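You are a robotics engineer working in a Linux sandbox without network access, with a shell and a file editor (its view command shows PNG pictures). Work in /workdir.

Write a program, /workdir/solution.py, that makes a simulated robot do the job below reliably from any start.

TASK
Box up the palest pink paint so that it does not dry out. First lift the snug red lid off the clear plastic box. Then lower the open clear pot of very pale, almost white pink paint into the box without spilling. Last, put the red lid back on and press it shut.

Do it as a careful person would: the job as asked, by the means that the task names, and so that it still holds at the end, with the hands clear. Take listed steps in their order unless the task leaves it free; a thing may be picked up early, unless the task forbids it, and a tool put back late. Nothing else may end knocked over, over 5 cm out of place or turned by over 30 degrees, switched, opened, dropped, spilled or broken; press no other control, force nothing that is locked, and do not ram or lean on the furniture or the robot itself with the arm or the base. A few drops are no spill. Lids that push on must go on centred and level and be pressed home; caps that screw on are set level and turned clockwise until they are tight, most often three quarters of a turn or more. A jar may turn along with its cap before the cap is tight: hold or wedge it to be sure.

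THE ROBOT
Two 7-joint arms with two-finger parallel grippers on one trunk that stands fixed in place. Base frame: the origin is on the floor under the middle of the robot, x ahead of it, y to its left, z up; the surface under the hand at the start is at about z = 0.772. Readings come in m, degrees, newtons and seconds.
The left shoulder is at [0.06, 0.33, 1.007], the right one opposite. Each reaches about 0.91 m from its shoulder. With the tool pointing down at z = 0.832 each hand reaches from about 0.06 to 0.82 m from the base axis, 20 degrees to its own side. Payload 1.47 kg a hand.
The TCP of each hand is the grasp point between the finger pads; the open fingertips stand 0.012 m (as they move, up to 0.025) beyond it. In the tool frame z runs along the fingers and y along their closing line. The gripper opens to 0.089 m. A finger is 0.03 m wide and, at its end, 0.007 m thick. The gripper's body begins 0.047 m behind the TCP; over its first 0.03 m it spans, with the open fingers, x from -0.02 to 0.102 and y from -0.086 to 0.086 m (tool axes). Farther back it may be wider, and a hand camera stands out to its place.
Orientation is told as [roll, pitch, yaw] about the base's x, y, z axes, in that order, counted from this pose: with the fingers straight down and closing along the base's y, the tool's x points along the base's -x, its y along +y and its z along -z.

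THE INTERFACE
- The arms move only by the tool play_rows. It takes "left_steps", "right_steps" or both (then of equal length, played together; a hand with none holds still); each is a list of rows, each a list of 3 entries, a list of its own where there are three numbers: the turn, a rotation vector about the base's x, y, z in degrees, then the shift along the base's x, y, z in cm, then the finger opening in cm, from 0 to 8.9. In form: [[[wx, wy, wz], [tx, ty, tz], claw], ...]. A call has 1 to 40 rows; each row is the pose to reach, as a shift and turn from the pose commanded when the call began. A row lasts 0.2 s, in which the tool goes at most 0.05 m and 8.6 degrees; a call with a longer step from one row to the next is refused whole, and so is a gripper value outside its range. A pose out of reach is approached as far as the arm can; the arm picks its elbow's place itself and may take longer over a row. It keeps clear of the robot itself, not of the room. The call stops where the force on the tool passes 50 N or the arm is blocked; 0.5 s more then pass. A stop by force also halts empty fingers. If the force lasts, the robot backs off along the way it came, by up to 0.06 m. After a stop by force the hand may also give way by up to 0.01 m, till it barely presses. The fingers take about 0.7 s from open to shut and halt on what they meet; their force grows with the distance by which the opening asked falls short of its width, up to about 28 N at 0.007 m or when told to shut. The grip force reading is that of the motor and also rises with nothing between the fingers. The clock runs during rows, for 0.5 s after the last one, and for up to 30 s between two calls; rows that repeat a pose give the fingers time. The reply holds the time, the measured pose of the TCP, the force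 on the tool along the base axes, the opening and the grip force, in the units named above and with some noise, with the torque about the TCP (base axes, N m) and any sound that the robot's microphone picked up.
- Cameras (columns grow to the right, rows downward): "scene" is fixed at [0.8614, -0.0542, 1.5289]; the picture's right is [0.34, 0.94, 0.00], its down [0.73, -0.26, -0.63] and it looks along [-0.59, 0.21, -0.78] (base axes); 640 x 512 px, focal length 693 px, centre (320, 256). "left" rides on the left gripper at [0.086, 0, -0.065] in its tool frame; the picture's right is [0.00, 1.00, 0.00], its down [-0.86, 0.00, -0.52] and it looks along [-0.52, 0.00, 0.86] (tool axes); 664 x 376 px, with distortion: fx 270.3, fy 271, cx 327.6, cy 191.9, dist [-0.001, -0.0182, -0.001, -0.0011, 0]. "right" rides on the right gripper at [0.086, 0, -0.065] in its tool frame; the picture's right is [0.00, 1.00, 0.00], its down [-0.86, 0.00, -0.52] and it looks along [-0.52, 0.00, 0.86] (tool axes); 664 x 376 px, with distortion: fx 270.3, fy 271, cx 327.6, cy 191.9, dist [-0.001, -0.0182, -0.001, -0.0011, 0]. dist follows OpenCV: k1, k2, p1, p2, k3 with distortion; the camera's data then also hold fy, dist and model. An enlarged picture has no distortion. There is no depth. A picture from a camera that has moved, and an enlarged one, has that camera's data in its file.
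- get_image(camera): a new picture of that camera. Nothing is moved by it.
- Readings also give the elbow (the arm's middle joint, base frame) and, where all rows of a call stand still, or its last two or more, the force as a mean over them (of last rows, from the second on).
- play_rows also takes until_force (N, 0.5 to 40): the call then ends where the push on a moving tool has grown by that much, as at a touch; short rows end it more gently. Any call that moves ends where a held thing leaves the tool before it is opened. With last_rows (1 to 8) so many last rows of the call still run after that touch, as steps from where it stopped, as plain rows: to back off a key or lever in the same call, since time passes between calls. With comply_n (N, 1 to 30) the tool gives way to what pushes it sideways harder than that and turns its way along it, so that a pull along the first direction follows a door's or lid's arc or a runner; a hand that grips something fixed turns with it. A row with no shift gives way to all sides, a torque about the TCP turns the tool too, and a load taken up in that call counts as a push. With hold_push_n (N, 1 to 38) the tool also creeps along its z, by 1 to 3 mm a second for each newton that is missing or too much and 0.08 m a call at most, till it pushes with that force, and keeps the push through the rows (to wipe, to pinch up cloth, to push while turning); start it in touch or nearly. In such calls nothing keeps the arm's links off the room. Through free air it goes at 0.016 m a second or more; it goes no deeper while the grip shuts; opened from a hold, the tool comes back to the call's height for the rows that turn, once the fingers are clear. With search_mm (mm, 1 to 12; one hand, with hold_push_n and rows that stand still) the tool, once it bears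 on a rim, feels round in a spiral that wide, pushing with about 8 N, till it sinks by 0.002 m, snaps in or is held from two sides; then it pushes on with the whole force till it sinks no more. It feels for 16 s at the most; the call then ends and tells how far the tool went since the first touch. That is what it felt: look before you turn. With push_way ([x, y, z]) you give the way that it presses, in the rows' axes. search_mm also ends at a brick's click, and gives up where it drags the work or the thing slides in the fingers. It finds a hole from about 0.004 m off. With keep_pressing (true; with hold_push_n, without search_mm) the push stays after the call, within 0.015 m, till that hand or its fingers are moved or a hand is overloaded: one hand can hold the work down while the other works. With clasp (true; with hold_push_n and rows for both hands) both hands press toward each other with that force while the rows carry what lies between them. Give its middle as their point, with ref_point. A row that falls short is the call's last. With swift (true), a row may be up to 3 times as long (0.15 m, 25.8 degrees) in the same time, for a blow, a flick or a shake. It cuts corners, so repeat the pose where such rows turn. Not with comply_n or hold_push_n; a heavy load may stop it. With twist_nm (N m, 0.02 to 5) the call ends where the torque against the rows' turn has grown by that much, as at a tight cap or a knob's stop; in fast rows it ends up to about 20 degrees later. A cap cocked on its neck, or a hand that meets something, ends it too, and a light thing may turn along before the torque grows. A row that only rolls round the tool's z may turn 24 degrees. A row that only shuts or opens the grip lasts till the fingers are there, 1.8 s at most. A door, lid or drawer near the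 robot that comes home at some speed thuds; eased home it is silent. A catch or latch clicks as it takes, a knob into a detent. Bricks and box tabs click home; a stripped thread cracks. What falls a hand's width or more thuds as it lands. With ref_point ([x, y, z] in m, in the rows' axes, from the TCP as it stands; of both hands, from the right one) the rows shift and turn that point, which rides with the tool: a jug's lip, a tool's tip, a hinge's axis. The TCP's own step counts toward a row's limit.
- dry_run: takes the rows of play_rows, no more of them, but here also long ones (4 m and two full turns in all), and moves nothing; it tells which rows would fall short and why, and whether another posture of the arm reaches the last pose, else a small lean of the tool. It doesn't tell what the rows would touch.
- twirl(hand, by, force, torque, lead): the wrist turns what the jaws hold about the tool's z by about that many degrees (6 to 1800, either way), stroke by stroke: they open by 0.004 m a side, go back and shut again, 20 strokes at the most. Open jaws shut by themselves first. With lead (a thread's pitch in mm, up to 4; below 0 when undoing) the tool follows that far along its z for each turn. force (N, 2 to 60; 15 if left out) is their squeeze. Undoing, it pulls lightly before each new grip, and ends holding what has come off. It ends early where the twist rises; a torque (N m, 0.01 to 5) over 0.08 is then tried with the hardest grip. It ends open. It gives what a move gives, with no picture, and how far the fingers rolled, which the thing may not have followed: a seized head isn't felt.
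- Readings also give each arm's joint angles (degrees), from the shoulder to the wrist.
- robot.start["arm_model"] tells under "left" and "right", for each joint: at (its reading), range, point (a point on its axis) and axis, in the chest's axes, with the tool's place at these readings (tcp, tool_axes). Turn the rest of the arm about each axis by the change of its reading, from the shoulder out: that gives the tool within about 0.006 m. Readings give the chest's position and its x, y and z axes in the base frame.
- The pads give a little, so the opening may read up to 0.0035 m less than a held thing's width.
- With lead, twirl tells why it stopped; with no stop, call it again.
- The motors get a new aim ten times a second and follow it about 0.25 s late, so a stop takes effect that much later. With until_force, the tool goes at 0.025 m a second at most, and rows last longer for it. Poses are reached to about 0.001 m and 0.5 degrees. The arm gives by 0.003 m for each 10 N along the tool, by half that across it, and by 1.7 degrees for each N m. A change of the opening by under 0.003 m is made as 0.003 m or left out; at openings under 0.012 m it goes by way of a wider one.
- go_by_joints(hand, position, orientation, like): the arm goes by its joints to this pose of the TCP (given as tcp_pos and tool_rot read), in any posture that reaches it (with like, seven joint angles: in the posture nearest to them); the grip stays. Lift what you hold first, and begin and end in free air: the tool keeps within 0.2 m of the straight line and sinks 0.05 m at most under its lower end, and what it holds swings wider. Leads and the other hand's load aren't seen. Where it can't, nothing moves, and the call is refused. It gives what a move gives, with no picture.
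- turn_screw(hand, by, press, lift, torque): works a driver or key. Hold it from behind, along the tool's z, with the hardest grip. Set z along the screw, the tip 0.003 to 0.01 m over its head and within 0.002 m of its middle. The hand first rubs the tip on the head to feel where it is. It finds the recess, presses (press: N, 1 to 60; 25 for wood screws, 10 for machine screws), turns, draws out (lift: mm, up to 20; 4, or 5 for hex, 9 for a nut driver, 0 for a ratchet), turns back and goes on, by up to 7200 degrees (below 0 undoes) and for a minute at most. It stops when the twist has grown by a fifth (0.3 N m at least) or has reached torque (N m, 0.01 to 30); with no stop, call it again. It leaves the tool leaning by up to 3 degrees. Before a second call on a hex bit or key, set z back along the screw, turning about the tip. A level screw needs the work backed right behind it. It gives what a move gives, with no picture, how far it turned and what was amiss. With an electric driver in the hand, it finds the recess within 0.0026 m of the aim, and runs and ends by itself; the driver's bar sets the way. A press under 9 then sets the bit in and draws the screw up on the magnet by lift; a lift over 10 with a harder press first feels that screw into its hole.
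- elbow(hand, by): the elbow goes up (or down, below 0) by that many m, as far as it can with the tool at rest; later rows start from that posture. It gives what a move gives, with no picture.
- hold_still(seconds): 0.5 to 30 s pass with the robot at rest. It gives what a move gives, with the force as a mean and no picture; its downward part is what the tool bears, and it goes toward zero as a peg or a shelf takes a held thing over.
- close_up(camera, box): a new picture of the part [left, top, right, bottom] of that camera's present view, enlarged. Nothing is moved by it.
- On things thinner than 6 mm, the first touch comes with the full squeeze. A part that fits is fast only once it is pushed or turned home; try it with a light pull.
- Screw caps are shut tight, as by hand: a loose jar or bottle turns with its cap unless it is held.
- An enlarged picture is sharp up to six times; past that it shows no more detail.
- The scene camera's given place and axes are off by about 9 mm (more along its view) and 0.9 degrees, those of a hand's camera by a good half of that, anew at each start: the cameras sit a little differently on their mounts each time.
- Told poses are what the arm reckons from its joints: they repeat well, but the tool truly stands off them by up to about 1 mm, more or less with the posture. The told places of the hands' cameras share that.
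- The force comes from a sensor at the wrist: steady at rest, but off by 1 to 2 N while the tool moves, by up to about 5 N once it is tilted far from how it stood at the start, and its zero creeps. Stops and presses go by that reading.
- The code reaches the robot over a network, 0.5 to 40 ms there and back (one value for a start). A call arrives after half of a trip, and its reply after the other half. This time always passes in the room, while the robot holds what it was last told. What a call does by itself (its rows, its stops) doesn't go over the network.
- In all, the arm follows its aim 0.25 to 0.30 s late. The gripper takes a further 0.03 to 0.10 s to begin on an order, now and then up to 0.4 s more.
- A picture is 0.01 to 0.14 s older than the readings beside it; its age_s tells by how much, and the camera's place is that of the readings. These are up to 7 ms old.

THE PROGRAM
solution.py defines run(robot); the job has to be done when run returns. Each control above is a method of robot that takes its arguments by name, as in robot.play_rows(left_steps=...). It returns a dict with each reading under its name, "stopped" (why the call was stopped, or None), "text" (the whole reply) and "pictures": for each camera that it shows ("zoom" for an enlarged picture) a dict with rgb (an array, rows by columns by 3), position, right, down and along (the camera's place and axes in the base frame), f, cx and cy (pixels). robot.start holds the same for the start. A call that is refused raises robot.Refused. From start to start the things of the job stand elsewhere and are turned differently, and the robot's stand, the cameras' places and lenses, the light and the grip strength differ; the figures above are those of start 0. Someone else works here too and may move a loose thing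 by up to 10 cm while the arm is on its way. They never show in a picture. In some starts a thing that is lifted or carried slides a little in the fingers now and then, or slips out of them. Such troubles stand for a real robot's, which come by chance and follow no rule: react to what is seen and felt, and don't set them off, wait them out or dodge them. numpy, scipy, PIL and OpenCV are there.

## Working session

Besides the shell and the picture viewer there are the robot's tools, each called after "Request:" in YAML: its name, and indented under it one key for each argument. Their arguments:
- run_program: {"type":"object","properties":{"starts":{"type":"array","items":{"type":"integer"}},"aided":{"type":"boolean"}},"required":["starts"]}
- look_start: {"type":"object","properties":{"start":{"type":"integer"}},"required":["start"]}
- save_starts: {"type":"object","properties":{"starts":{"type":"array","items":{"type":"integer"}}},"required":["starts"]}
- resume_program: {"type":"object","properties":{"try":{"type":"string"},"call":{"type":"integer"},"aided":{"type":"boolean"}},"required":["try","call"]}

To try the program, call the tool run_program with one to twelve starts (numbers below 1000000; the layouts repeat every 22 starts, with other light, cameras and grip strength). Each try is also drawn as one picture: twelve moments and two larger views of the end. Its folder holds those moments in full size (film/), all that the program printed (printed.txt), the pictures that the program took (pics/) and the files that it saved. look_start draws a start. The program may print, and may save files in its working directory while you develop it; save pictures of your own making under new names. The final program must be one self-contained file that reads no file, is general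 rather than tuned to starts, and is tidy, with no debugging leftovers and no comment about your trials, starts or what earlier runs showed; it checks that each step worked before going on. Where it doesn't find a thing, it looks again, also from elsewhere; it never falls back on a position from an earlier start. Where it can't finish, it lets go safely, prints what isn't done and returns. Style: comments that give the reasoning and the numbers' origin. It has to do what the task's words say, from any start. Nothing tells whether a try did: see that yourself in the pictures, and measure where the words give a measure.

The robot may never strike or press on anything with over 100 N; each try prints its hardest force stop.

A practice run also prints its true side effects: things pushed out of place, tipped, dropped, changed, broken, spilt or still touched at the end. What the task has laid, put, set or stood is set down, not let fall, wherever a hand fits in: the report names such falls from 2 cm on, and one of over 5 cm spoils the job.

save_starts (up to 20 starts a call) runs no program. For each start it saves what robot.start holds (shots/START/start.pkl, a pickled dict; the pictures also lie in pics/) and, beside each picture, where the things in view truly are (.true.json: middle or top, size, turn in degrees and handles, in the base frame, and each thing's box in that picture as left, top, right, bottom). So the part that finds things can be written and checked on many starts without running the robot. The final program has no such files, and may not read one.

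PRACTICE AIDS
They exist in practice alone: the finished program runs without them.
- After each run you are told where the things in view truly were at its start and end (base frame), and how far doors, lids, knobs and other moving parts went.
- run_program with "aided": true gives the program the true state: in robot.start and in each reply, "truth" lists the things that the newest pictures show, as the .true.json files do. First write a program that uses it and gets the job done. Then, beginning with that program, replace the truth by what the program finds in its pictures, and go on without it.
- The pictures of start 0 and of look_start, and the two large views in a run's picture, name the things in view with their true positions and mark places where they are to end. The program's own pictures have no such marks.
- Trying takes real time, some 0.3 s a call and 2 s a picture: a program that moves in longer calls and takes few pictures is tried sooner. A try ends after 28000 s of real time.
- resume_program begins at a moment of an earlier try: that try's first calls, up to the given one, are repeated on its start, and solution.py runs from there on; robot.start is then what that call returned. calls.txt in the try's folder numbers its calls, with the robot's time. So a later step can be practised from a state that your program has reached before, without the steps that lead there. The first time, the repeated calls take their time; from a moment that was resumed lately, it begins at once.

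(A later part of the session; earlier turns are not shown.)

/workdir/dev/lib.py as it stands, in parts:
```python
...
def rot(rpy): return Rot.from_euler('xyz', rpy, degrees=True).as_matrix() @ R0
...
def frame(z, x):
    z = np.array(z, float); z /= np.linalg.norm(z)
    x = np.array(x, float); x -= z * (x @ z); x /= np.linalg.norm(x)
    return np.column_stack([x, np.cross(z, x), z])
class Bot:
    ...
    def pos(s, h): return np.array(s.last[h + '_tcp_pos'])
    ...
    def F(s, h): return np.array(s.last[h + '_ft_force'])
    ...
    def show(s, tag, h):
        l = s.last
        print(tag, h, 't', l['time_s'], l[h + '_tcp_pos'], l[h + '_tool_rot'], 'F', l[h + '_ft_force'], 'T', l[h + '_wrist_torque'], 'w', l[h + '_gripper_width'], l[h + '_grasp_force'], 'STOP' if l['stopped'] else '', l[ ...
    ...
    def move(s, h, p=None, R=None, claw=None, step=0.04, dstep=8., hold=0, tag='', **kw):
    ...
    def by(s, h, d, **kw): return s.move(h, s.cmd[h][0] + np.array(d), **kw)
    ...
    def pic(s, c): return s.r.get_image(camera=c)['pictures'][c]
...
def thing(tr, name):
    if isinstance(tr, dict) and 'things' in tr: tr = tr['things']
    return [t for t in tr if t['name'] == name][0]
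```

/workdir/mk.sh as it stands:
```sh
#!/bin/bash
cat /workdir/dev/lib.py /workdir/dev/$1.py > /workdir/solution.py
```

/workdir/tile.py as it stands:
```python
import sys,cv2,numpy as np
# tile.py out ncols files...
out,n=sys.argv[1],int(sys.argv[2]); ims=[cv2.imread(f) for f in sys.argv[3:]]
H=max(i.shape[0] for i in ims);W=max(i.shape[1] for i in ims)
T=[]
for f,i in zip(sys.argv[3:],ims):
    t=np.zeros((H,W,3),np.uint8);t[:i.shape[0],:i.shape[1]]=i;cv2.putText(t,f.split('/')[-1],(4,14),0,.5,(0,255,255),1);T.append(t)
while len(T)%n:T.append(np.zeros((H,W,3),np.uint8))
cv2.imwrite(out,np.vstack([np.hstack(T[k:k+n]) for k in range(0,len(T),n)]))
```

```bash
cd /workdir; grep -v '^\. ' $(ls -d runs/* | tail -1)/printed.txt
```

```text
move left t 1.2 [0.3996, 0.3306, 1.1007] [-0.1, -0.2, 0.0] F [0.1, -0.2, 0.4] T [0.04, 0.01, -0.01] w 0.0888 0.1   []
move right t 3.4 [0.5806, -0.1495, 0.9006] [0.0, 0.1, 0.0] F [0.3, 0.1, 0.2] T [0.0, 0.02, 0.01] w 0.0888 0.1   []
TOUCH table open right t 7.6 [0.5804, -0.1501, 0.7843] [0.0, 0.0, 0.0] F [0.3, -0.2, 0.1] T [0.03, 0.02, 0.01] w 0.0888 0.2 STOP stopped in row 13 (right hand): the force on the tool changed by as much as was asked; the commanded pose now lies on the row's line, as far along as the tool got []
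move right t 10.3 [0.5794, -0.1502, 0.8048] [0.0, 0.0, 0.0] F [0.0, 0.0, -0.3] T [0.01, -0.02, 0.0] w 0.0403 0.1   []
TOUCH table 4 right t 13.5 [0.5798, -0.1497, 0.7961] [0.0, 0.0, 0.0] F [0.4, 0.1, 0.2] T [-0.01, 0.07, 0.01] w 0.0403 0.0 STOP stopped in row 10 (right hand): the force on the tool changed by as much as was asked; the commanded pose now lies on the row's line, as far along as the tool got []
move right t 16.1 [0.5797, -0.1501, 0.8098] [0.0, 0.0, 0.0] F [0.3, 0.1, 0.0] T [-0.01, 0.02, 0.0] w 0.0204 0.0   []
TOUCH table 2 right t 19.1 [0.5802, -0.1497, 0.7975] [0.0, 0.0, 0.0] F [0.3, -0.1, 0.0] T [0.0, 0.03, 0.01] w 0.0204 0.1 STOP stopped in row 9 (right hand): the force on the tool changed by as much as was asked; the commanded pose now lies on the row's line, as far along as the tool got []
move right t 21.9 [0.5802, -0.1501, 0.8099] [0.0, 0.0, 0.0] F [-0.1, 0.1, -0.3] T [-0.01, -0.03, 0.0] w 0.0 20.5   []
TOUCH table shut right t 25.0 [0.58, -0.1504, 0.7963] [0.0, 0.0, 0.0] F [0.1, 0.1, 0.1] T [-0.01, 0.01, 0.01] w 0.0 19.8 STOP stopped in row 9 (right hand): the force on the tool changed by as much as was asked; the commanded pose now lies on the row's line, as far along as the tool got []
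move right t 26.9 [0.5795, -0.1497, 0.8797] [0.0, 0.0, 0.0] F [-0.3, 0.2, 0.0] T [-0.02, -0.05, 0.0] w 0.0 19.9   []
TOUCH lid y 0.000 right t 30.7 [0.5798, 0.0004, 0.8603] [0.0, 0.0, 0.0] F [0.1, 0.3, 0.4] T [-0.01, -0.03, 0.01] w 0.0 20.8 STOP stopped in row 10 (right hand): the force on the tool changed by as much as was asked; the commanded pose now lies on the row's line, as far along as the tool got []
TOUCH lid y -0.015 right t 34.7 [0.5805, -0.015, 0.8604] [0.0, 0.0, 0.0] F [0.1, 0.0, 0.3] T [-0.02, 0.02, 0.0] w 0.0 21.1 STOP stopped in row 10 (right hand): the force on the tool changed by as much as was asked; the commanded pose now lies on the row's line, as far along as the tool got []
TOUCH lid y -0.022 right t 39.0 [0.5794, -0.0219, 0.8603] [0.0, 0.0, 0.0] F [0.5, 0.2, 0.7] T [0.0, 0.03, 0.0] w 0.0 21.0 STOP stopped in row 10 (right hand): the force on the tool changed by as much as was asked; the commanded pose now lies on the row's line, as far along as the tool got []
TOUCH lid y -0.027 right t 43.1 [0.5802, -0.0269, 0.8605] [0.0, 0.0, 0.0] F [0.3, 0.2, 0.3] T [0.01, 0.05, 0.01] w 0.0 20.3 STOP stopped in row 10 (right hand): the force on the tool changed by as much as was asked; the commanded pose now lies on the row's line, as far along as the tool got []
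TOUCH lid y -0.032 right t 46.8 [0.5805, -0.0326, 0.8642] [0.0, 0.0, 0.0] F [0.6, 0.0, 0.4] T [0.0, 0.09, 0.02] w 0.0 20.0 STOP stopped in row 9 (right hand): the force on the tool changed by as much as was asked; the commanded pose now lies on the row's line, as far along as the tool got []
TOUCH lid y -0.040 right t 50.4 [0.5799, -0.0405, 0.8642] [0.0, 0.0, 0.0] F [0.3, 0.0, 0.5] T [0.01, 0.0, 0.01] w 0.0 20.9 STOP stopped in row 8 (right hand): the force on the tool changed by as much as was asked; the commanded pose now lies on the row's line, as far along as the tool got []
TOUCH lid y -0.048 right t 54.0 [0.5791, -0.0476, 0.8641] [0.0, 0.0, 0.0] F [0.6, -0.1, 0.4] T [0.02, 0.07, 0.02] w 0.0 19.3 STOP stopped in row 8 (right hand): the force on the tool changed by as much as was asked; the commanded pose now lies on the row's line, as far along as the tool got []
TOUCH lid y -0.053 right t 57.8 [0.5807, -0.0527, 0.8638] [0.0, 0.0, 0.0] F [0.2, -0.3, 0.0] T [0.0, 0.01, 0.0] w 0.0 19.9 STOP stopped in row 9 (right hand): the force on the tool changed by as much as was asked; the commanded pose now lies on the row's line, as far along as the tool got []
move right t 59.5 [0.5796, -0.0752, 0.8751] [0.0, 0.0, 0.0] F [0.4, 0.1, 0.0] T [-0.01, 0.04, 0.0] w 0.0 20.3   []
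move right t 60.3 [0.5803, -0.0754, 0.8502] [0.0, 0.0, 0.0] F [0.2, 0.3, 0.0] T [-0.04, 0.02, 0.01] w 0.0 19.9   []
SIDE right t 64.4 [0.5796, -0.0396, 0.8502] [0.0, 0.0, 0.0] F [0.6, -0.4, 0.1] T [0.05, 0.07, 0.01] w 0.0 20.1   []
move right t 66.0 [0.5796, -0.0739, 0.8498] [0.0, 0.0, 0.0] F [0.2, -0.1, -0.1] T [0.01, 0.02, 0.01] w 0.0 19.5   []
move right t 67.8 [0.5802, -0.0748, 0.8994] [0.0, 0.0, 0.0] F [0.0, -0.3, 0.0] T [0.05, -0.01, 0.01] w 0.0 19.7   []
dict_keys(['position', 'right', 'down', 'along', 'f', 'cx', 'cy', 'age_s', 'rgb'])
```

```bash
cd /workdir; cat >> dev/lib.py <<'E'
def tell(b, names=('odds box', 'lid', 'pot of pale pink paint')):
    tr = b.r.get_image(camera='scene').get('truth') or []
    for t in tr:
        if t['name'] in names: print('      TRUE', t['name'], t['centre'], t['yaw'], t['tilt'], t['foot_top_z'])
def holdR(t, yaw=0.):
    t = np.radians(t)
    return Rot.from_euler('z', yaw, degrees=True).as_matrix() @ frame([np.cos(t), 0, -np.sin(t)], [np.sin(t), 0, np.cos(t)])
E
cat > dev/e3.py <<'E'
def run(robot):
    b = Bot(robot)
    c = np.array(thing(b.truth, 'lid')['centre']); c[2] = 0
    A, B = 'left', 'right'
    b.move(B, [0.45, -0.3, 1.05], rot([0, 0, -90]))
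    b.move(B, c + [0, -0.25, 1.0], rot([0, 0, -179]))
    b.move(A, [0.42, 0.2, 1.05], rot([0, 0, 90]))
    b.move(A, c + [-0.1, 0.05, 1.0], rot([0, 0, 179]))
    RA = holdR(20)
    b.move(A, c + [-0.12, 0, 0.9], RA)
    print(b.last[A + '_joint angles'], b.last[A + '_elbow'])
    b.pic(A)
    b.move(A, c + [-0.11, 0, 0.818], RA)
    print(b.last[A + '_joint angles'], b.last[A + '_elbow'])
    b.pic(A); tell(b)
    b.move(A, c + [-0.058, 0, 0.799], RA, step=0.01, until_force=4)
    b.pic(A); tell(b)
    b.move(A, claw=0, hold=3)
    b.pic(A); tell(b)
    RB = rot([0, 0, 180])
    b.move(B, c + [0, -0.043, 0.90], RB, claw=2.6)
    b.pic(B)
    b.move(B, c + [0, -0.043, 0.87], RB)
    b.move(B, c + [0, -0.043, 0.85], RB, step=0.002, until_force=2.5)
    b.by(B, [0, 0, 0.0005])
    b.move(B, claw=0, hold=2)
    b.pic(B); b.pic(A); tell(b)
    for i in range(12):
        b.by(B, [0, 0, 0.002], hold=2); b.show('  A', A)
        if i % 2: tell(b)
    b.pic(B); b.pic(A)
E
./mk.sh e3
```

```text
(no output)
```

Request:
run_program:
  starts: [4]
  aided: true

```text
start 4: the program ran to its end; ended at 41 s after 44 calls; force stops 0; side effects: lid box is still touched; lid box/cap is still touched; picture: runs/005_start4/film.png
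truly, at the start (base frame, m): odds box middle [0.58, 0.0, 0.802], turned 0.0 degrees; pot of pale pink paint middle [0.67, 0.111, 0.799], turned 0.0 degrees; lid middle [0.58, 0.0, 0.831], turned 0.0 degrees; finished canvas middle [0.62, 0.43, 0.756], turned -99.0 degrees
truly, at the end (base frame, m): odds box middle [0.581, 0.0, 0.802], turned 0.0 degrees; pot of pale pink paint middle [0.67, 0.111, 0.799], turned 0.0 degrees; lid middle [0.58, 0.0, 0.855], turned 0.0 degrees; pot of violet paint middle [0.827, -0.045, 0.799], turned -143.0 degrees; pot of violet paint middle [0.821, 0.119, 0.799], turned -139.0 degrees; pot of violet paint middle [0.881, 0.062, 0.855], turned -121.0 degrees; pot lid middle [0.881, 0.061, 0.822], turned -125.0 degrees; pot of violet paint middle [0.881, 0.061, 0.799], turned -125.0 degrees; pot of purple paint middle [0.903, -0.042, 0.799], turned -141.0 degrees; rinse jar middle [0.81, -0.295, 0.822], turned -90.0 degrees; pot of violet paint middle [0.898, 0.136, 0.799], turned -137.0 degrees; pot of violet paint middle [0.962, 0.069, 0.855], turned -122.0 degrees; pot lid middle [0.962, 0.069, 0.822], turned -112.0 degrees; pot of purple paint middle [0.985, -0.101, 0.799], turned -140.0 degrees; pot of violet paint middle [0.972, 0.153, 0.855], turned -146.0 degrees; pot lid middle [0.972, 0.153, 0.822], turned -154.0 degrees
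 w 0.0787 26.6   ['heard: pop']
move right t 34.2 [0.5805, -0.0431, 0.8733] [0.1, 0.0, 180.0] F [0.3, 0.1, -0.4] T [-0.03, 0.03, 0.01] w 0.012 27.3   []
  A left t 34.2 [0.522, 0.0006, 0.7995] [0.0, 69.9, 179.9] F [-0.8, -0.6, 0.0] T [0.03, 0.04, 0.09] w 0.0787 27.0   []
      TRUE odds box [0.58, 0.0, 0.802] 0.0 0 [0.772, 0.833]
      TRUE pot of pale pink paint [0.67, 0.111, 0.799] 0.0 0 [0.772, 0.826]
      TRUE lid [0.58, 0.0, 0.843] 0.0 1 [0.833, 0.853]
move right t 35.4 [0.5806, -0.0428, 0.8752] [0.1, 0.0, 180.0] F [0.2, 0.0, -0.4] T [-0.01, 0.03, 0.01] w 0.012 27.2   []
  A left t 35.4 [0.5221, 0.0007, 0.7995] [-0.1, 69.9, 179.9] F [-0.8, -0.5, -0.2] T [0.03, 0.04, 0.08] w 0.0787 27.0   []
move right t 36.6 [0.5802, -0.0431, 0.8777] [0.1, 0.0, 180.0] F [0.3, 0.2, -0.5] T [-0.04, 0.02, 0.0] w 0.012 26.8   []
  A left t 36.6 [0.5221, 0.0007, 0.7995] [-0.1, 69.9, 179.9] F [-0.6, -0.5, -0.4] T [0.03, 0.03, 0.08] w 0.0787 27.2   []
      TRUE odds box [0.581, 0.0, 0.802] 0.0 0 [0.772, 0.833]
      TRUE pot of pale pink paint [0.67, 0.111, 0.799] 0.0 0 [0.772, 0.826]
      TRUE lid [0.58, -0.001, 0.847] 0.0 1 [0.837, 0.857]
move right t 37.8 [0.5802, -0.0432, 0.8794] [0.1, 0.0, 180.0] F [0.3, -0.1, -0.7] T [0.0, 0.03, 0.01] w 0.012 26.7   []
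  A left t 37.8 [0.5221, 0.0007, 0.7995] [-0.1, 69.9, 179.9] F [-0.7, -0.5, -0.4] T [0.04, 0.03, 0.08] w 0.0787 26.6   []
move right t 38.9 [0.5805, -0.0433, 0.8816] [0.1, 0.0, 180.0] F [-0.1, -0.1, -0.6] T [0.0, -0.03, 0.0] w 0.012 26.9   []
  A left t 38.9 [0.5221, 0.0007, 0.7995] [-0.1, 69.9, 179.9] F [-0.7, -0.5, -0.2] T [0.04, 0.04, 0.08] w 0.0787 26.9   []
      TRUE odds box [0.581, 0.0, 0.802] 0.0 0 [0.772, 0.833]
      TRUE pot of pale pink paint [0.67, 0.111, 0.799] 0.0 0 [0.772, 0.826]
      TRUE lid [0.58, -0.001, 0.851] 0.0 1 [0.841, 0.861]
move right t 40.1 [0.5801, -0.0434, 0.8834] [0.1, 0.0, 180.0] F [0.0, 0.0, -0.4] T [-0.02, -0.01, 0.0] w 0.012 26.8   []
  A left t 40.1 [0.5221, 0.0007, 0.7995] [-0.1, 69.9, 179.9] F [-0.7, -0.5, -0.3] T [0.03, 0.04, 0.08] w 0.0787 26.9   []
move right t 41.3 [0.5804, -0.0422, 0.8856] [0.1, 0.0, 180.0] F [0.2, -0.2, -0.6] T [0.03, 0.01, 0.0] w 0.012 26.3   []
  A left t 41.3 [0.5221, 0.0007, 0.7995] [-0.1, 69.9, 179.9] F [-0.6, -0.6, -0.3] T [0.04, 0.04, 0.08] w 0.0787 27.0   []
      TRUE odds box [0.581, 0.0, 0.802] 0.0 0 [0.772, 0.833]
      TRUE pot of pale pink paint [0.67, 0.111, 0.799] 0.0 0 [0.772, 0.826]
      TRUE lid [0.58, 0.0, 0.855] 0.0 1 [0.845, 0.865]
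```

```bash
cd /workdir; d=$(ls -d runs/* | tail -1); grep -v '^\. ' $d/printed.txt | cut -c1-260; ls $d/pics | grep png | tr '\n' ' '; cp $d/film.png /tmp/film.png
```

```text
move right t 3.0 [0.4502, -0.3002, 1.05] [-0.2, 0.1, -90.2] F [-0.1, -0.1, 0.1] T [0.01, -0.01, 0.0] w 0.0888 0.1   []
move right t 6.0 [0.5809, -0.2496, 1.0002] [0.1, -0.2, -179.0] F [0.1, 0.1, -0.1] T [0.0, 0.0, 0.0] w 0.0888 0.2   []
move left t 8.9 [0.4197, 0.2004, 1.0499] [0.1, -0.2, 90.1] F [0.1, 0.0, 0.0] T [0.01, 0.0, 0.0] w 0.0888 0.0   []
move left t 11.9 [0.4805, 0.0497, 1.001] [-0.1, 0.2, 179.4] F [0.1, 0.0, 0.0] T [0.01, 0.0, -0.01] w 0.0888 0.1   []
move left t 14.5 [0.4596, 0.0004, 0.8996] [-0.1, 70.0, 179.8] F [-0.8, -0.4, 0.5] T [0.04, 0.03, 0.08] w 0.0888 0.1   []
[72.6, 8.5, -16.3, 138.9, -107.0, 53.3, 147.3] [0.1019, 0.2451, 1.289]
move left t 15.7 [0.4698, -0.0005, 0.8178] [0.1, 70.1, 180.0] F [-0.7, -0.5, 0.3] T [0.03, 0.0, 0.07] w 0.0888 0.0   []
[70.4, 23.7, -14.5, 134.4, -112.7, 54.4, 160.6] [0.1281, 0.179, 1.2549]
      TRUE odds box [0.58, 0.0, 0.802] 0.0 0 [0.772, 0.833]
      TRUE pot of pale pink paint [0.67, 0.111, 0.799] 0.0 0 [0.772, 0.826]
      TRUE lid [0.58, 0.0, 0.831] 0.0 0 [0.823, 0.84]
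move left t 18.5 [0.5219, 0.0003, 0.7992] [-0.1, 70.0, 179.9] F [-0.8, -0.5, 0.3] T [0.04, -0.01, 0.09] w 0.0888 0.0   []
      TRUE odds box [0.58, 0.0, 0.802] 0.0 0 [0.772, 0.833]
      TRUE pot of pale pink paint [0.67, 0.111, 0.799] 0.0 0 [0.772, 0.826]
      TRUE lid [0.58, 0.0, 0.831] 0.0 0 [0.823, 0.84]
move left t 20.3 [0.5219, 0.0004, 0.7993] [-0.1, 70.0, 179.8] F [-1.1, -0.6, 0.6] T [-0.01, -0.06, 0.08] w 0.0787 26.9   []
      TRUE odds box [0.58, 0.0, 0.802] 0.0 0 [0.772, 0.833]
      TRUE pot of pale pink paint [0.67, 0.111, 0.799] 0.0 0 [0.772, 0.826]
      TRUE lid [0.58, 0.0, 0.831] 0.0 0 [0.823, 0.84]
move right t 22.1 [0.5808, -0.0426, 0.9008] [0.2, 0.1, 179.9] F [0.1, -0.1, -0.4] T [0.01, 0.0, 0.01] w 0.0259 0.1   []
move right t 23.0 [0.5798, -0.0428, 0.8704] [0.1, 0.0, 180.0] F [0.1, 0.2, 0.1] T [-0.03, 0.01, 0.0] w 0.0259 0.1   []
move right t 25.0 [0.5804, -0.0428, 0.861] [0.1, 0.0, 180.0] F [0.2, 0.0, 0.6] T [0.02, 0.06, 0.01] w 0.0259 0.1 STOP stopped in row 7 (right hand): the force on the tool changed by as much as was asked; the commanded pose now lies on the row's line, as far al
move right t 25.8 [0.5805, -0.0428, 0.8611] [0.1, 0.0, 180.0] F [0.4, 0.0, 0.2] T [0.01, 0.04, 0.02] w 0.0259 0.0   []
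move right t 27.1 [0.5804, -0.0426, 0.8612] [0.1, 0.0, 180.0] F [-0.2, 0.6, 0.9] T [-0.06, 0.16, -0.1] w 0.012 27.3   []
      TRUE odds box [0.58, 0.0, 0.802] 0.0 0 [0.772, 0.833]
      TRUE pot of pale pink paint [0.67, 0.111, 0.799] 0.0 0 [0.772, 0.826]
      TRUE lid [0.58, 0.0, 0.831] 0.0 0 [0.823, 0.84]
move right t 28.3 [0.5802, -0.0428, 0.8621] [0.2, 0.2, 179.9] F [1.6, 1.0, -3.5] T [-0.13, 0.05, -0.15] w 0.012 27.5   []
  A left t 28.3 [0.5221, 0.0002, 0.8001] [0.2, 70.1, -179.9] F [-1.9, -1.2, 2.0] T [0.07, -0.21, 0.12] w 0.0787 26.4   []
move right t 29.5 [0.5804, -0.0424, 0.8635] [0.2, 0.4, 179.9] F [0.2, 0.5, -5.2] T [-0.05, -0.01, -0.02] w 0.012 26.6   []
  A left t 29.5 [0.5223, 0.0001, 0.8008] [0.7, 70.2, -179.4] F [-0.1, -0.7, 4.2] T [-0.12, -0.13, 0.08] w 0.0787 27.0   []
      TRUE odds box [0.581, 0.0, 0.804] 0.0 1 [0.773, 0.835]
      TRUE pot of pale pink paint [0.67, 0.111, 0.799] 0.0 0 [0.772, 0.826]
      TRUE lid [0.581, 0.0, 0.833] 0.0 1 [0.824, 0.843]
move right t 30.7 [0.5807, -0.0426, 0.8653] [0.2, 0.5, 179.9] F [0.1, 0.4, -7.1] T [-0.1, -0.15, -0.02] w 0.012 26.6   []
  A left t 30.7 [0.5227, -0.0001, 0.8022] [1.4, 70.3, -178.7] F [-0.7, -0.6, 6.2] T [-0.17, -0.19, 0.1] w 0.0787 27.0   []
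move right t 31.9 [0.5805, -0.0428, 0.8669] [0.2, 0.6, 179.9] F [1.2, 0.0, -9.0] T [-0.02, -0.41, -0.03] w 0.012 26.6   []
  A left t 31.9 [0.5228, -0.0004, 0.8031] [2.0, 70.5, -178.1] F [-1.8, -0.6, 7.6] T [-0.27, -0.07, 0.07] w 0.0787 26.5   []
      TRUE odds box [0.581, -0.001, 0.807] 0.0 1 [0.775, 0.84]
      TRUE pot of pale pink paint [0.67, 0.111, 0.799] 0.0 0 [0.772, 0.826]
      TRUE lid [0.581, 0.0, 0.836] 0.0 1 [0.826, 0.847]
move right t 33.0 [0.5798, -0.0423, 0.8721] [0.1, 0.1, 180.0] F [0.3, 0.2, -0.7] T [-0.03, 0.04, 0.0] w 0.012 26.7   ['heard: pop']
  A left t 33.0 [0.522, 0.0008, 0.7995] [0.0, 69.9, 180.0] F [-0.6, -0.1, 0.7] T [0.01, 0.04, 0.08] w 0.0787 26.6   ['heard: pop']
move right t 34.2 [0.5805, -0.0431, 0.8733] [0.1, 0.0, 180.0] F [0.3, 0.1, -0.4] T [-0.03, 0.03, 0.01] w 0.012 27.3   []
  A left t 34.2 [0.522, 0.0006, 0.7995] [0.0, 69.9, 179.9] F [-0.8, -0.6, 0.0] T [0.03, 0.04, 0.09] w 0.0787 27.0   []
      TRUE odds box [0.58, 0.0, 0.802] 0.0 0 [0.772, 0.833]
      TRUE pot of pale pink paint [0.67, 0.111, 0.799] 0.0 0 [0.772, 0.826]
      TRUE lid [0.58, 0.0, 0.843] 0.0 1 [0.833, 0.853]
move right t 35.4 [0.5806, -0.0428, 0.8752] [0.1, 0.0, 180.0] F [0.2, 0.0, -0.4] T [-0.01, 0.03, 0.01] w 0.012 27.2   []
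  A left t 35.4 [0.5221, 0.0007, 0.7995] [-0.1, 69.9, 179.9] F [-0.8, -0.5, -0.2] T [0.03, 0.04, 0.08] w 0.0787 27.0   []
move right t 36.6 [0.5802, -0.0431, 0.8777] [0.1, 0.0, 180.0] F [0.3, 0.2, -0.5] T [-0.04, 0.02, 0.0] w 0.012 26.8   []
  A left t 36.6 [0.5221, 0.0007, 0.7995] [-0.1, 69.9, 179.9] F [-0.6, -0.5, -0.4] T [0.03, 0.03, 0.08] w 0.0787 27.2   []
      TRUE odds box [0.581, 0.0, 0.802] 0.0 0 [0.772, 0.833]
      TRUE pot of pale pink paint [0.67, 0.111, 0.799] 0.0 0 [0.772, 0.826]
      TRUE lid [0.58, -0.001, 0.847] 0.0 1 [0.837, 0.857]
move right t 37.8 [0.5802, -0.0432, 0.8794] [0.1, 0.0, 180.0] F [0.3, -0.1, -0.7] T [0.0, 0.03, 0.01] w 0.012 26.7   []
  A left t 37.8 [0.5221, 0.0007, 0.7995] [-0.1, 69.9, 179.9] F [-0.7, -0.5, -0.4] T [0.04, 0.03, 0.08] w 0.0787 26.6   []
move right t 38.9 [0.5805, -0.0433, 0.8816] [0.1, 0.0, 180.0] F [-0.1, -0.1, -0.6] T [0.0, -0.03, 0.0] w 0.012 26.9   []
  A left t 38.9 [0.5221, 0.0007, 0.7995] [-0.1, 69.9, 179.9] F [-0.7, -0.5, -0.2] T [0.04, 0.04, 0.08] w 0.0787 26.9   []
      TRUE odds box [0.581, 0.0, 0.802] 0.0 0 [0.772, 0.833]
      TRUE pot of pale pink paint [0.67, 0.111, 0.799] 0.0 0 [0.772, 0.826]
      TRUE lid [0.58, -0.001, 0.851] 0.0 1 [0.841, 0.861]
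move right t 40.1 [0.5801, -0.0434, 0.8834] [0.1, 0.0, 180.0] F [0.0, 0.0, -0.4] T [-0.02, -0.01, 0.0] w 0.012 26.8   []
  A left t 40.1 [0.5221, 0.0007, 0.7995] [-0.1, 69.9, 179.9] F [-0.7, -0.5, -0.3] T [0.03, 0.04, 0.08] w 0.0787 26.9   []
move right t 41.3 [0.5804, -0.0422, 0.8856] [0.1, 0.0, 180.0] F [0.2, -0.2, -0.6] T [0.03, 0.01, 0.0] w 0.012 26.3   []
  A left t 41.3 [0.5221, 0.0007, 0.7995] [-0.1, 69.9, 179.9] F [-0.6, -0.6, -0.3] T [0.04, 0.04, 0.08] w 0.0787 27.0   []
      TRUE odds box [0.581, 0.0, 0.802] 0.0 0 [0.772, 0.833]
      TRUE pot of pale pink paint [0.67, 0.111, 0.799] 0.0 0 [0.772, 0.826]
      TRUE lid [0.58, 0.0, 0.855] 0.0 1 [0.845, 0.865]
000_left.png 000_right.png 000_scene.png 008_left.png 010_left.png 011_scene.png 013_left.png 014_scene.png 016_left.png 017_scene.png 019_right.png 025_right.png 026_left.png 027_scene.png 030_scene.png 033_scene.png 036_scene.png 039_scene.png 042_scene.png 045_scene.png 046_right.png 047_left.png 
```

View /tmp/film.png

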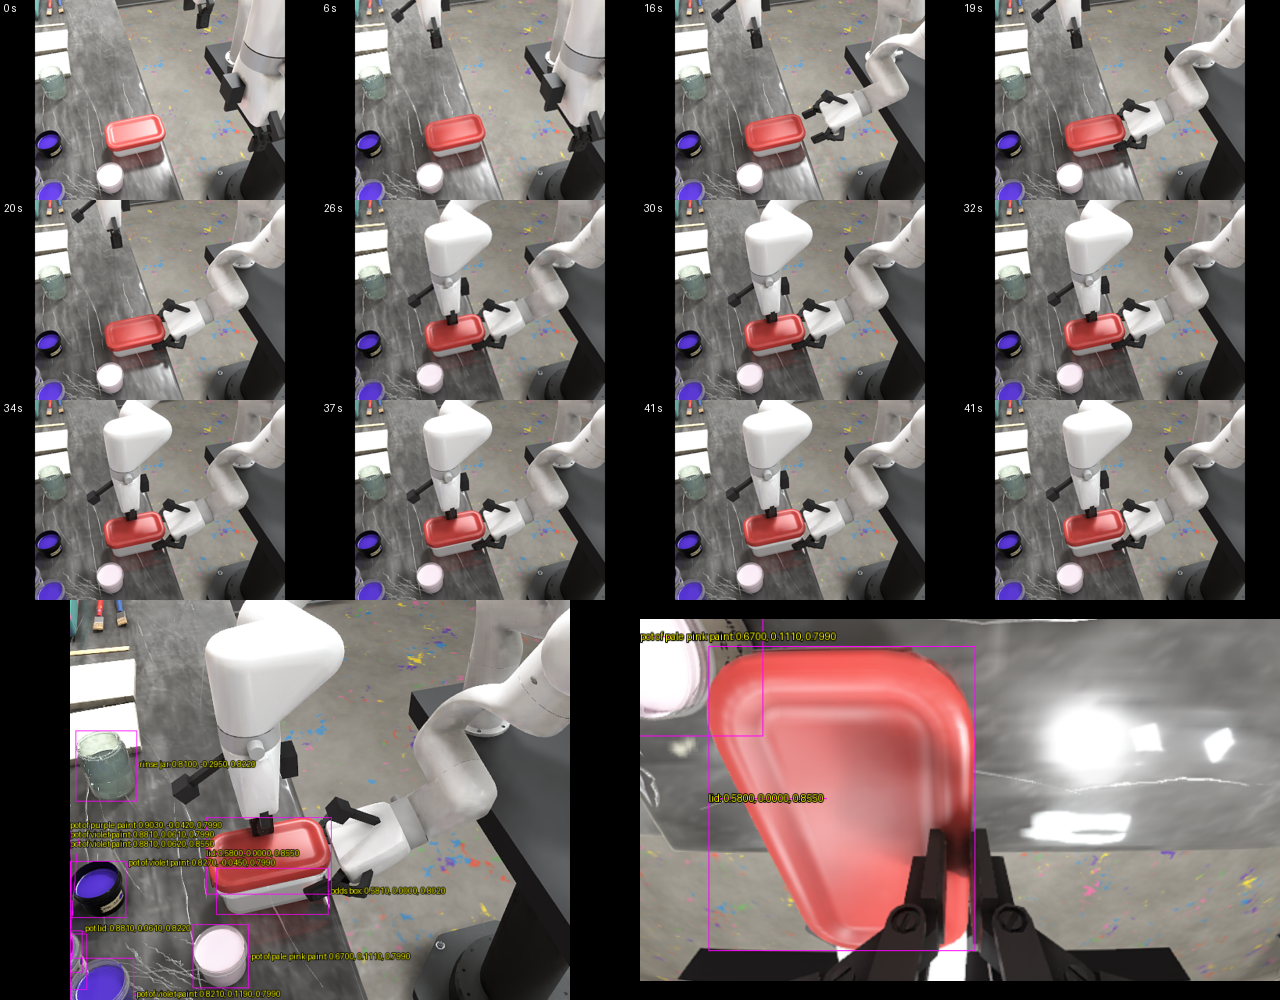

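```bash
cd /workdir; cat > dev/e4.py <<'E'
def run(robot):
    b = Bot(robot)
    c = np.array([0.58, 0, 0])
    A, B = 'left', 'right'
    b.claw = {A: 0, B: 0}
    b.cmd[B] = (b.pos(B), rot([0, 0, 180]))
    b.move(A, claw=8.9, hold=3)
    b.move(A, c + [-0.13, 0, 0.83])
    b.move(B, c + [0, -0.18, 0.90])
    b.pic(A); b.pic(B); tell(b)
    b.move(A, c + [-0.08, 0, 0.92], holdR(50))
    b.pic(A)
    b.move(A, c + [-0.03, 0, 0.93], holdR(90))
    b.pic(A)
    b.move(A, c + [-0.0, 0.02, 0.93], rot([0, 0, 90]))
    b.pic(A)
    b.move(A, c + [-0.0, 0.2, 1.0], rot([0, 0, 90]))
    b.pic(A)
    b.move(B, c + [0.0005, -0.0428, 0.89])
    b.move(B, c + [0.0005, -0.0428, 0.875])
    tell(b)
    for i in range(14):
        r = b.by(B, [0, 0, -0.002], hold=2)
        if i % 2: tell(b)
        if 'heard' in r['text'] or abs(b.F(B)[2]) > 35: break
    tell(b)
E
./mk.sh e4; cat > last.sh <<'E'
d=$(ls -d /workdir/runs/* | tail -1); echo $d; grep -v '^\. ' $d/printed.txt | cut -c1-${1:-200}; ls $d/pics | grep png | tr '\n' ' '; cp $d/film.png /tmp/film.png
E
chmod +x last.sh
```

```text
(no output)
```

Request:
resume_program:
  try: "005_start4"
  call: 44
  aided: true

```text
start 4: the program ran to its end; ended at 72 s after 39 calls; force stops 0; side effects: lid box/cap is still touched; picture: runs/006_start4/film.png
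truly, at the start (base frame, m): odds box middle [0.58, 0.0, 0.802], turned 0.0 degrees; pot of pale pink paint middle [0.67, 0.111, 0.799], turned 0.0 degrees; lid middle [0.58, 0.0, 0.831], turned 0.0 degrees; finished canvas middle [0.62, 0.43, 0.756], turned -99.0 degrees
truly, at the end (base frame, m): odds box middle [0.582, 0.002, 0.803], turned 0.0 degrees; pot of pale pink paint middle [0.67, 0.111, 0.799], turned 0.0 degrees; lid middle [0.583, 0.002, 0.833], turned 0.0 degrees; pot of violet paint middle [0.827, -0.045, 0.799], turned -143.0 degrees; pot of violet paint middle [0.821, 0.119, 0.799], turned -139.0 degrees; pot of violet paint middle [0.881, 0.062, 0.855], turned -121.0 degrees; pot lid middle [0.881, 0.061, 0.822], turned -125.0 degrees; pot of violet paint middle [0.881, 0.061, 0.799], turned -125.0 degrees; pot of purple paint middle [0.903, -0.042, 0.799], turned -141.0 degrees; finished canvas middle [0.62, 0.43, 0.756], turned -99.0 degrees; rinse jar middle [0.81, -0.295, 0.822], turned -90.0 degrees; pot of violet paint middle [0.898, 0.136, 0.799], turned -137.0 degrees; pot of cobalt paint middle [0.781, 0.436, 0.775], turned -131.0 degrees; pot lid middle [0.962, 0.069, 0.822], turned -112.0 degrees; pot of cobalt paint middle [0.867, 0.351, 0.775], turned -141.0 degrees; pot of violet paint middle [0.962, 0.069, 0.799], turned -112.0 degrees
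0.67, 0.111, 0.799] 0.0 0 [0.772, 0.826]
      TRUE lid [0.58, 0.0, 0.839] 0.0 2 [0.829, 0.85]
move right t 61.4 [0.5801, -0.0428, 0.8664] [-0.2, -0.4, -179.9] F [0.0, -0.4, 2.5] T [0.18, 0.25, 0.04] w 0.012 26.8   []
move right t 62.6 [0.5797, -0.0425, 0.8648] [-0.3, -0.4, -180.0] F [0.3, 0.0, 3.0] T [0.2, 0.32, 0.01] w 0.012 27.1   []
      TRUE odds box [0.58, 0.001, 0.803] 0.0 1 [0.771, 0.835]
      TRUE pot of pale pink paint [0.67, 0.111, 0.799] 0.0 0 [0.772, 0.826]
      TRUE lid [0.579, 0.001, 0.838] 0.0 4 [0.824, 0.851]
move right t 63.7 [0.58, -0.0427, 0.8626] [0.2, 0.2, 180.0] F [-0.2, -0.3, 2.4] T [-0.01, -0.05, 0.02] w 0.012 27.1   []
move right t 64.9 [0.5803, -0.0426, 0.8624] [0.2, 0.4, -180.0] F [-1.1, -0.8, 5.0] T [-0.02, -0.1, 0.05] w 0.012 26.8   []
      TRUE odds box [0.58, 0.001, 0.804] 0.0 3 [0.772, 0.836]
      TRUE pot of pale pink paint [0.67, 0.111, 0.799] 0.0 0 [0.772, 0.826]
      TRUE lid [0.58, 0.0, 0.834] 0.0 3 [0.823, 0.846]
move right t 66.1 [0.5804, -0.0425, 0.8617] [0.0, 0.5, -180.0] F [-2.0, -0.1, 7.3] T [0.01, -0.07, 0.02] w 0.012 26.7   []
move right t 67.3 [0.5807, -0.0416, 0.8608] [-0.1, 0.6, -179.9] F [-2.2, 0.1, 8.6] T [0.02, -0.09, 0.03] w 0.012 27.2   []
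      TRUE odds box [0.58, 0.002, 0.803] 0.0 1 [0.772, 0.834]
      TRUE pot of pale pink paint [0.67, 0.111, 0.799] 0.0 0 [0.772, 0.826]
      TRUE lid [0.581, 0.002, 0.833] 0.0 3 [0.822, 0.845]
move right t 68.4 [0.5808, -0.0416, 0.8608] [-0.2, 0.7, -179.9] F [-3.5, -0.6, 12.3] T [0.02, -0.05, 0.02] w 0.012 26.8   []
move right t 69.6 [0.581, -0.0415, 0.8607] [-0.2, 0.7, -179.9] F [-4.0, -0.8, 13.6] T [0.0, -0.04, 0.02] w 0.012 27.4   []
      TRUE odds box [0.58, 0.002, 0.803] 0.0 1 [0.772, 0.834]
      TRUE pot of pale pink paint [0.67, 0.111, 0.799] 0.0 0 [0.772, 0.826]
      TRUE lid [0.581, 0.002, 0.833] 0.0 3 [0.822, 0.844]
move right t 70.8 [0.5821, -0.0411, 0.8605] [-0.3, 0.6, -179.9] F [-1.3, -0.5, 15.5] T [0.02, 0.48, 0.03] w 0.012 26.9   []
move right t 72.0 [0.5825, -0.0411, 0.8604] [-0.4, 0.7, -179.9] F [-2.6, -1.2, 19.4] T [0.04, 0.44, 0.16] w 0.012 26.8   []
      TRUE odds box [0.582, 0.002, 0.803] 0.0 1 [0.772, 0.834]
      TRUE pot of pale pink paint [0.67, 0.111, 0.799] 0.0 0 [0.772, 0.826]
      TRUE lid [0.583, 0.002, 0.833] 0.0 3 [0.822, 0.844]
      TRUE odds box [0.582, 0.002, 0.803] 0.0 1 [0.772, 0.834]
      TRUE pot of pale pink paint [0.67, 0.111, 0.799] 0.0 0 [0.772, 0.826]
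      TRUE lid [0.583, 0.002, 0.833] 0.0 3 [0.822, 0.844]
```

```bash
cd /workdir; ./last.sh | grep -v pot
```

```text
/workdir/runs/006_start4
move left t 42.9 [0.522, 0.0006, 0.7994] [-0.1, 69.9, 179.9] F [-0.7, -0.6, 0.2] T [0.05, 0.0, 0.09] w 0.0888 0.0   []
move left t 43.9 [0.4493, 0.0002, 0.8297] [0.0, 69.9, 179.9] F [-0.7, -0.4, 0.2] T [0.04, 0.0, 0.08] w 0.0888 0.1   []
move right t 45.2 [0.5796, -0.1794, 0.9003] [0.1, 0.1, -179.9] F [0.2, 0.8, -0.6] T [-0.11, 0.02, 0.01] w 0.012 26.4   []
      TRUE odds box [0.58, 0.0, 0.802] 0.0 0 [0.772, 0.833]
      TRUE lid [0.58, -0.137, 0.87] 0.0 1 [0.86, 0.88]
move left t 46.6 [0.4992, -0.001, 0.9203] [0.0, 39.9, -179.9] F [-1.0, -0.2, 0.0] T [0.03, -0.12, 0.02] w 0.0888 0.1   []
move left t 48.6 [0.5498, -0.0006, 0.9295] [0.1, 0.0, -179.9] F [-0.1, 0.2, 0.4] T [-0.02, -0.01, -0.01] w 0.0888 0.1   []
move left t 51.6 [0.58, 0.0193, 0.9302] [0.0, -0.1, 90.0] F [-0.2, 0.0, 0.2] T [0.0, -0.04, -0.01] w 0.0888 0.0   []
move left t 53.4 [0.5796, 0.2001, 0.9997] [0.0, 0.0, 90.0] F [0.0, -0.2, 0.1] T [0.02, 0.0, 0.0] w 0.0888 0.1   []
move right t 54.7 [0.5809, -0.044, 0.8904] [0.2, 0.1, 179.9] F [0.4, -0.5, -0.7] T [0.05, 0.05, 0.01] w 0.012 26.7   []
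move right t 55.5 [0.5807, -0.0435, 0.8752] [0.1, 0.0, 180.0] F [-0.1, 0.0, -0.4] T [0.0, -0.03, 0.02] w 0.012 27.3   []
      TRUE odds box [0.58, 0.0, 0.802] 0.0 0 [0.772, 0.833]
      TRUE lid [0.581, -0.001, 0.845] 0.0 1 [0.835, 0.855]
move right t 56.7 [0.5806, -0.0435, 0.8728] [0.1, 0.0, 180.0] F [0.3, -0.3, -0.5] T [0.03, 0.03, 0.01] w 0.012 27.0   []
move right t 57.9 [0.5807, -0.0433, 0.8715] [-0.2, -0.2, 180.0] F [0.2, 0.2, 1.7] T [0.09, 0.14, 0.01] w 0.012 27.1   []
      TRUE odds box [0.58, 0.0, 0.802] 0.0 0 [0.772, 0.833]
      TRUE lid [0.58, -0.001, 0.842] 0.0 1 [0.832, 0.851]
move right t 59.0 [0.5809, -0.0434, 0.8703] [-0.1, -0.2, 180.0] F [0.3, -0.3, 2.0] T [0.11, 0.11, 0.0] w 0.012 27.1   []
move right t 60.2 [0.5802, -0.0429, 0.8677] [-0.2, -0.3, -180.0] F [0.4, -0.1, 2.2] T [0.13, 0.24, 0.03] w 0.012 26.7   []
      TRUE odds box [0.58, 0.0, 0.803] 0.0 1 [0.772, 0.835]
      TRUE lid [0.58, 0.0, 0.839] 0.0 2 [0.829, 0.85]
move right t 61.4 [0.5801, -0.0428, 0.8664] [-0.2, -0.4, -179.9] F [0.0, -0.4, 2.5] T [0.18, 0.25, 0.04] w 0.012 26.8   []
move right t 62.6 [0.5797, -0.0425, 0.8648] [-0.3, -0.4, -180.0] F [0.3, 0.0, 3.0] T [0.2, 0.32, 0.01] w 0.012 27.1   []
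      TRUE odds box [0.58, 0.001, 0.803] 0.0 1 [0.771, 0.835]
      TRUE lid [0.579, 0.001, 0.838] 0.0 4 [0.824, 0.851]
move right t 63.7 [0.58, -0.0427, 0.8626] [0.2, 0.2, 180.0] F [-0.2, -0.3, 2.4] T [-0.01, -0.05, 0.02] w 0.012 27.1   []
move right t 64.9 [0.5803, -0.0426, 0.8624] [0.2, 0.4, -180.0] F [-1.1, -0.8, 5.0] T [-0.02, -0.1, 0.05] w 0.012 26.8   []
      TRUE odds box [0.58, 0.001, 0.804] 0.0 3 [0.772, 0.836]
      TRUE lid [0.58, 0.0, 0.834] 0.0 3 [0.823, 0.846]
move right t 66.1 [0.5804, -0.0425, 0.8617] [0.0, 0.5, -180.0] F [-2.0, -0.1, 7.3] T [0.01, -0.07, 0.02] w 0.012 26.7   []
move right t 67.3 [0.5807, -0.0416, 0.8608] [-0.1, 0.6, -179.9] F [-2.2, 0.1, 8.6] T [0.02, -0.09, 0.03] w 0.012 27.2   []
      TRUE odds box [0.58, 0.002, 0.803] 0.0 1 [0.772, 0.834]
      TRUE lid [0.581, 0.002, 0.833] 0.0 3 [0.822, 0.845]
move right t 68.4 [0.5808, -0.0416, 0.8608] [-0.2, 0.7, -179.9] F [-3.5, -0.6, 12.3] T [0.02, -0.05, 0.02] w 0.012 26.8   []
move right t 69.6 [0.581, -0.0415, 0.8607] [-0.2, 0.7, -179.9] F [-4.0, -0.8, 13.6] T [0.0, -0.04, 0.02] w 0.012 27.4   []
      TRUE odds box [0.58, 0.002, 0.803] 0.0 1 [0.772, 0.834]
      TRUE lid [0.581, 0.002, 0.833] 0.0 3 [0.822, 0.844]
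move right t 70.8 [0.5821, -0.0411, 0.8605] [-0.3, 0.6, -179.9] F [-1.3, -0.5, 15.5] T [0.02, 0.48, 0.03] w 0.012 26.9   []
move right t 72.0 [0.5825, -0.0411, 0.8604] [-0.4, 0.7, -179.9] F [-2.6, -1.2, 19.4] T [0.04, 0.44, 0.16] w 0.012 26.8   []
      TRUE odds box [0.582, 0.002, 0.803] 0.0 1 [0.772, 0.834]
      TRUE lid [0.583, 0.002, 0.833] 0.0 3 [0.822, 0.844]
      TRUE odds box [0.582, 0.002, 0.803] 0.0 1 [0.772, 0.834]
      TRUE lid [0.583, 0.002, 0.833] 0.0 3 [0.822, 0.844]
051_left.png 056_left.png 057_right.png 058_scene.png 060_left.png 062_left.png 065_left.png 067_left.png 070_scene.png 073_scene.png 076_scene.png 079_scene.png 082_scene.png 085_scene.png 088_scene.png 091_scene.png 092_scene.png 
```

```bash
cd /workdir/runs/006_start4/pics; python3 /workdir/tile.py /tmp/t.png 2 056_left.png 057_right.png 060_left.png 062_left.png 065_left.png 067_left.png 058_scene.png 092_scene.png
```

```text
(no output)
```

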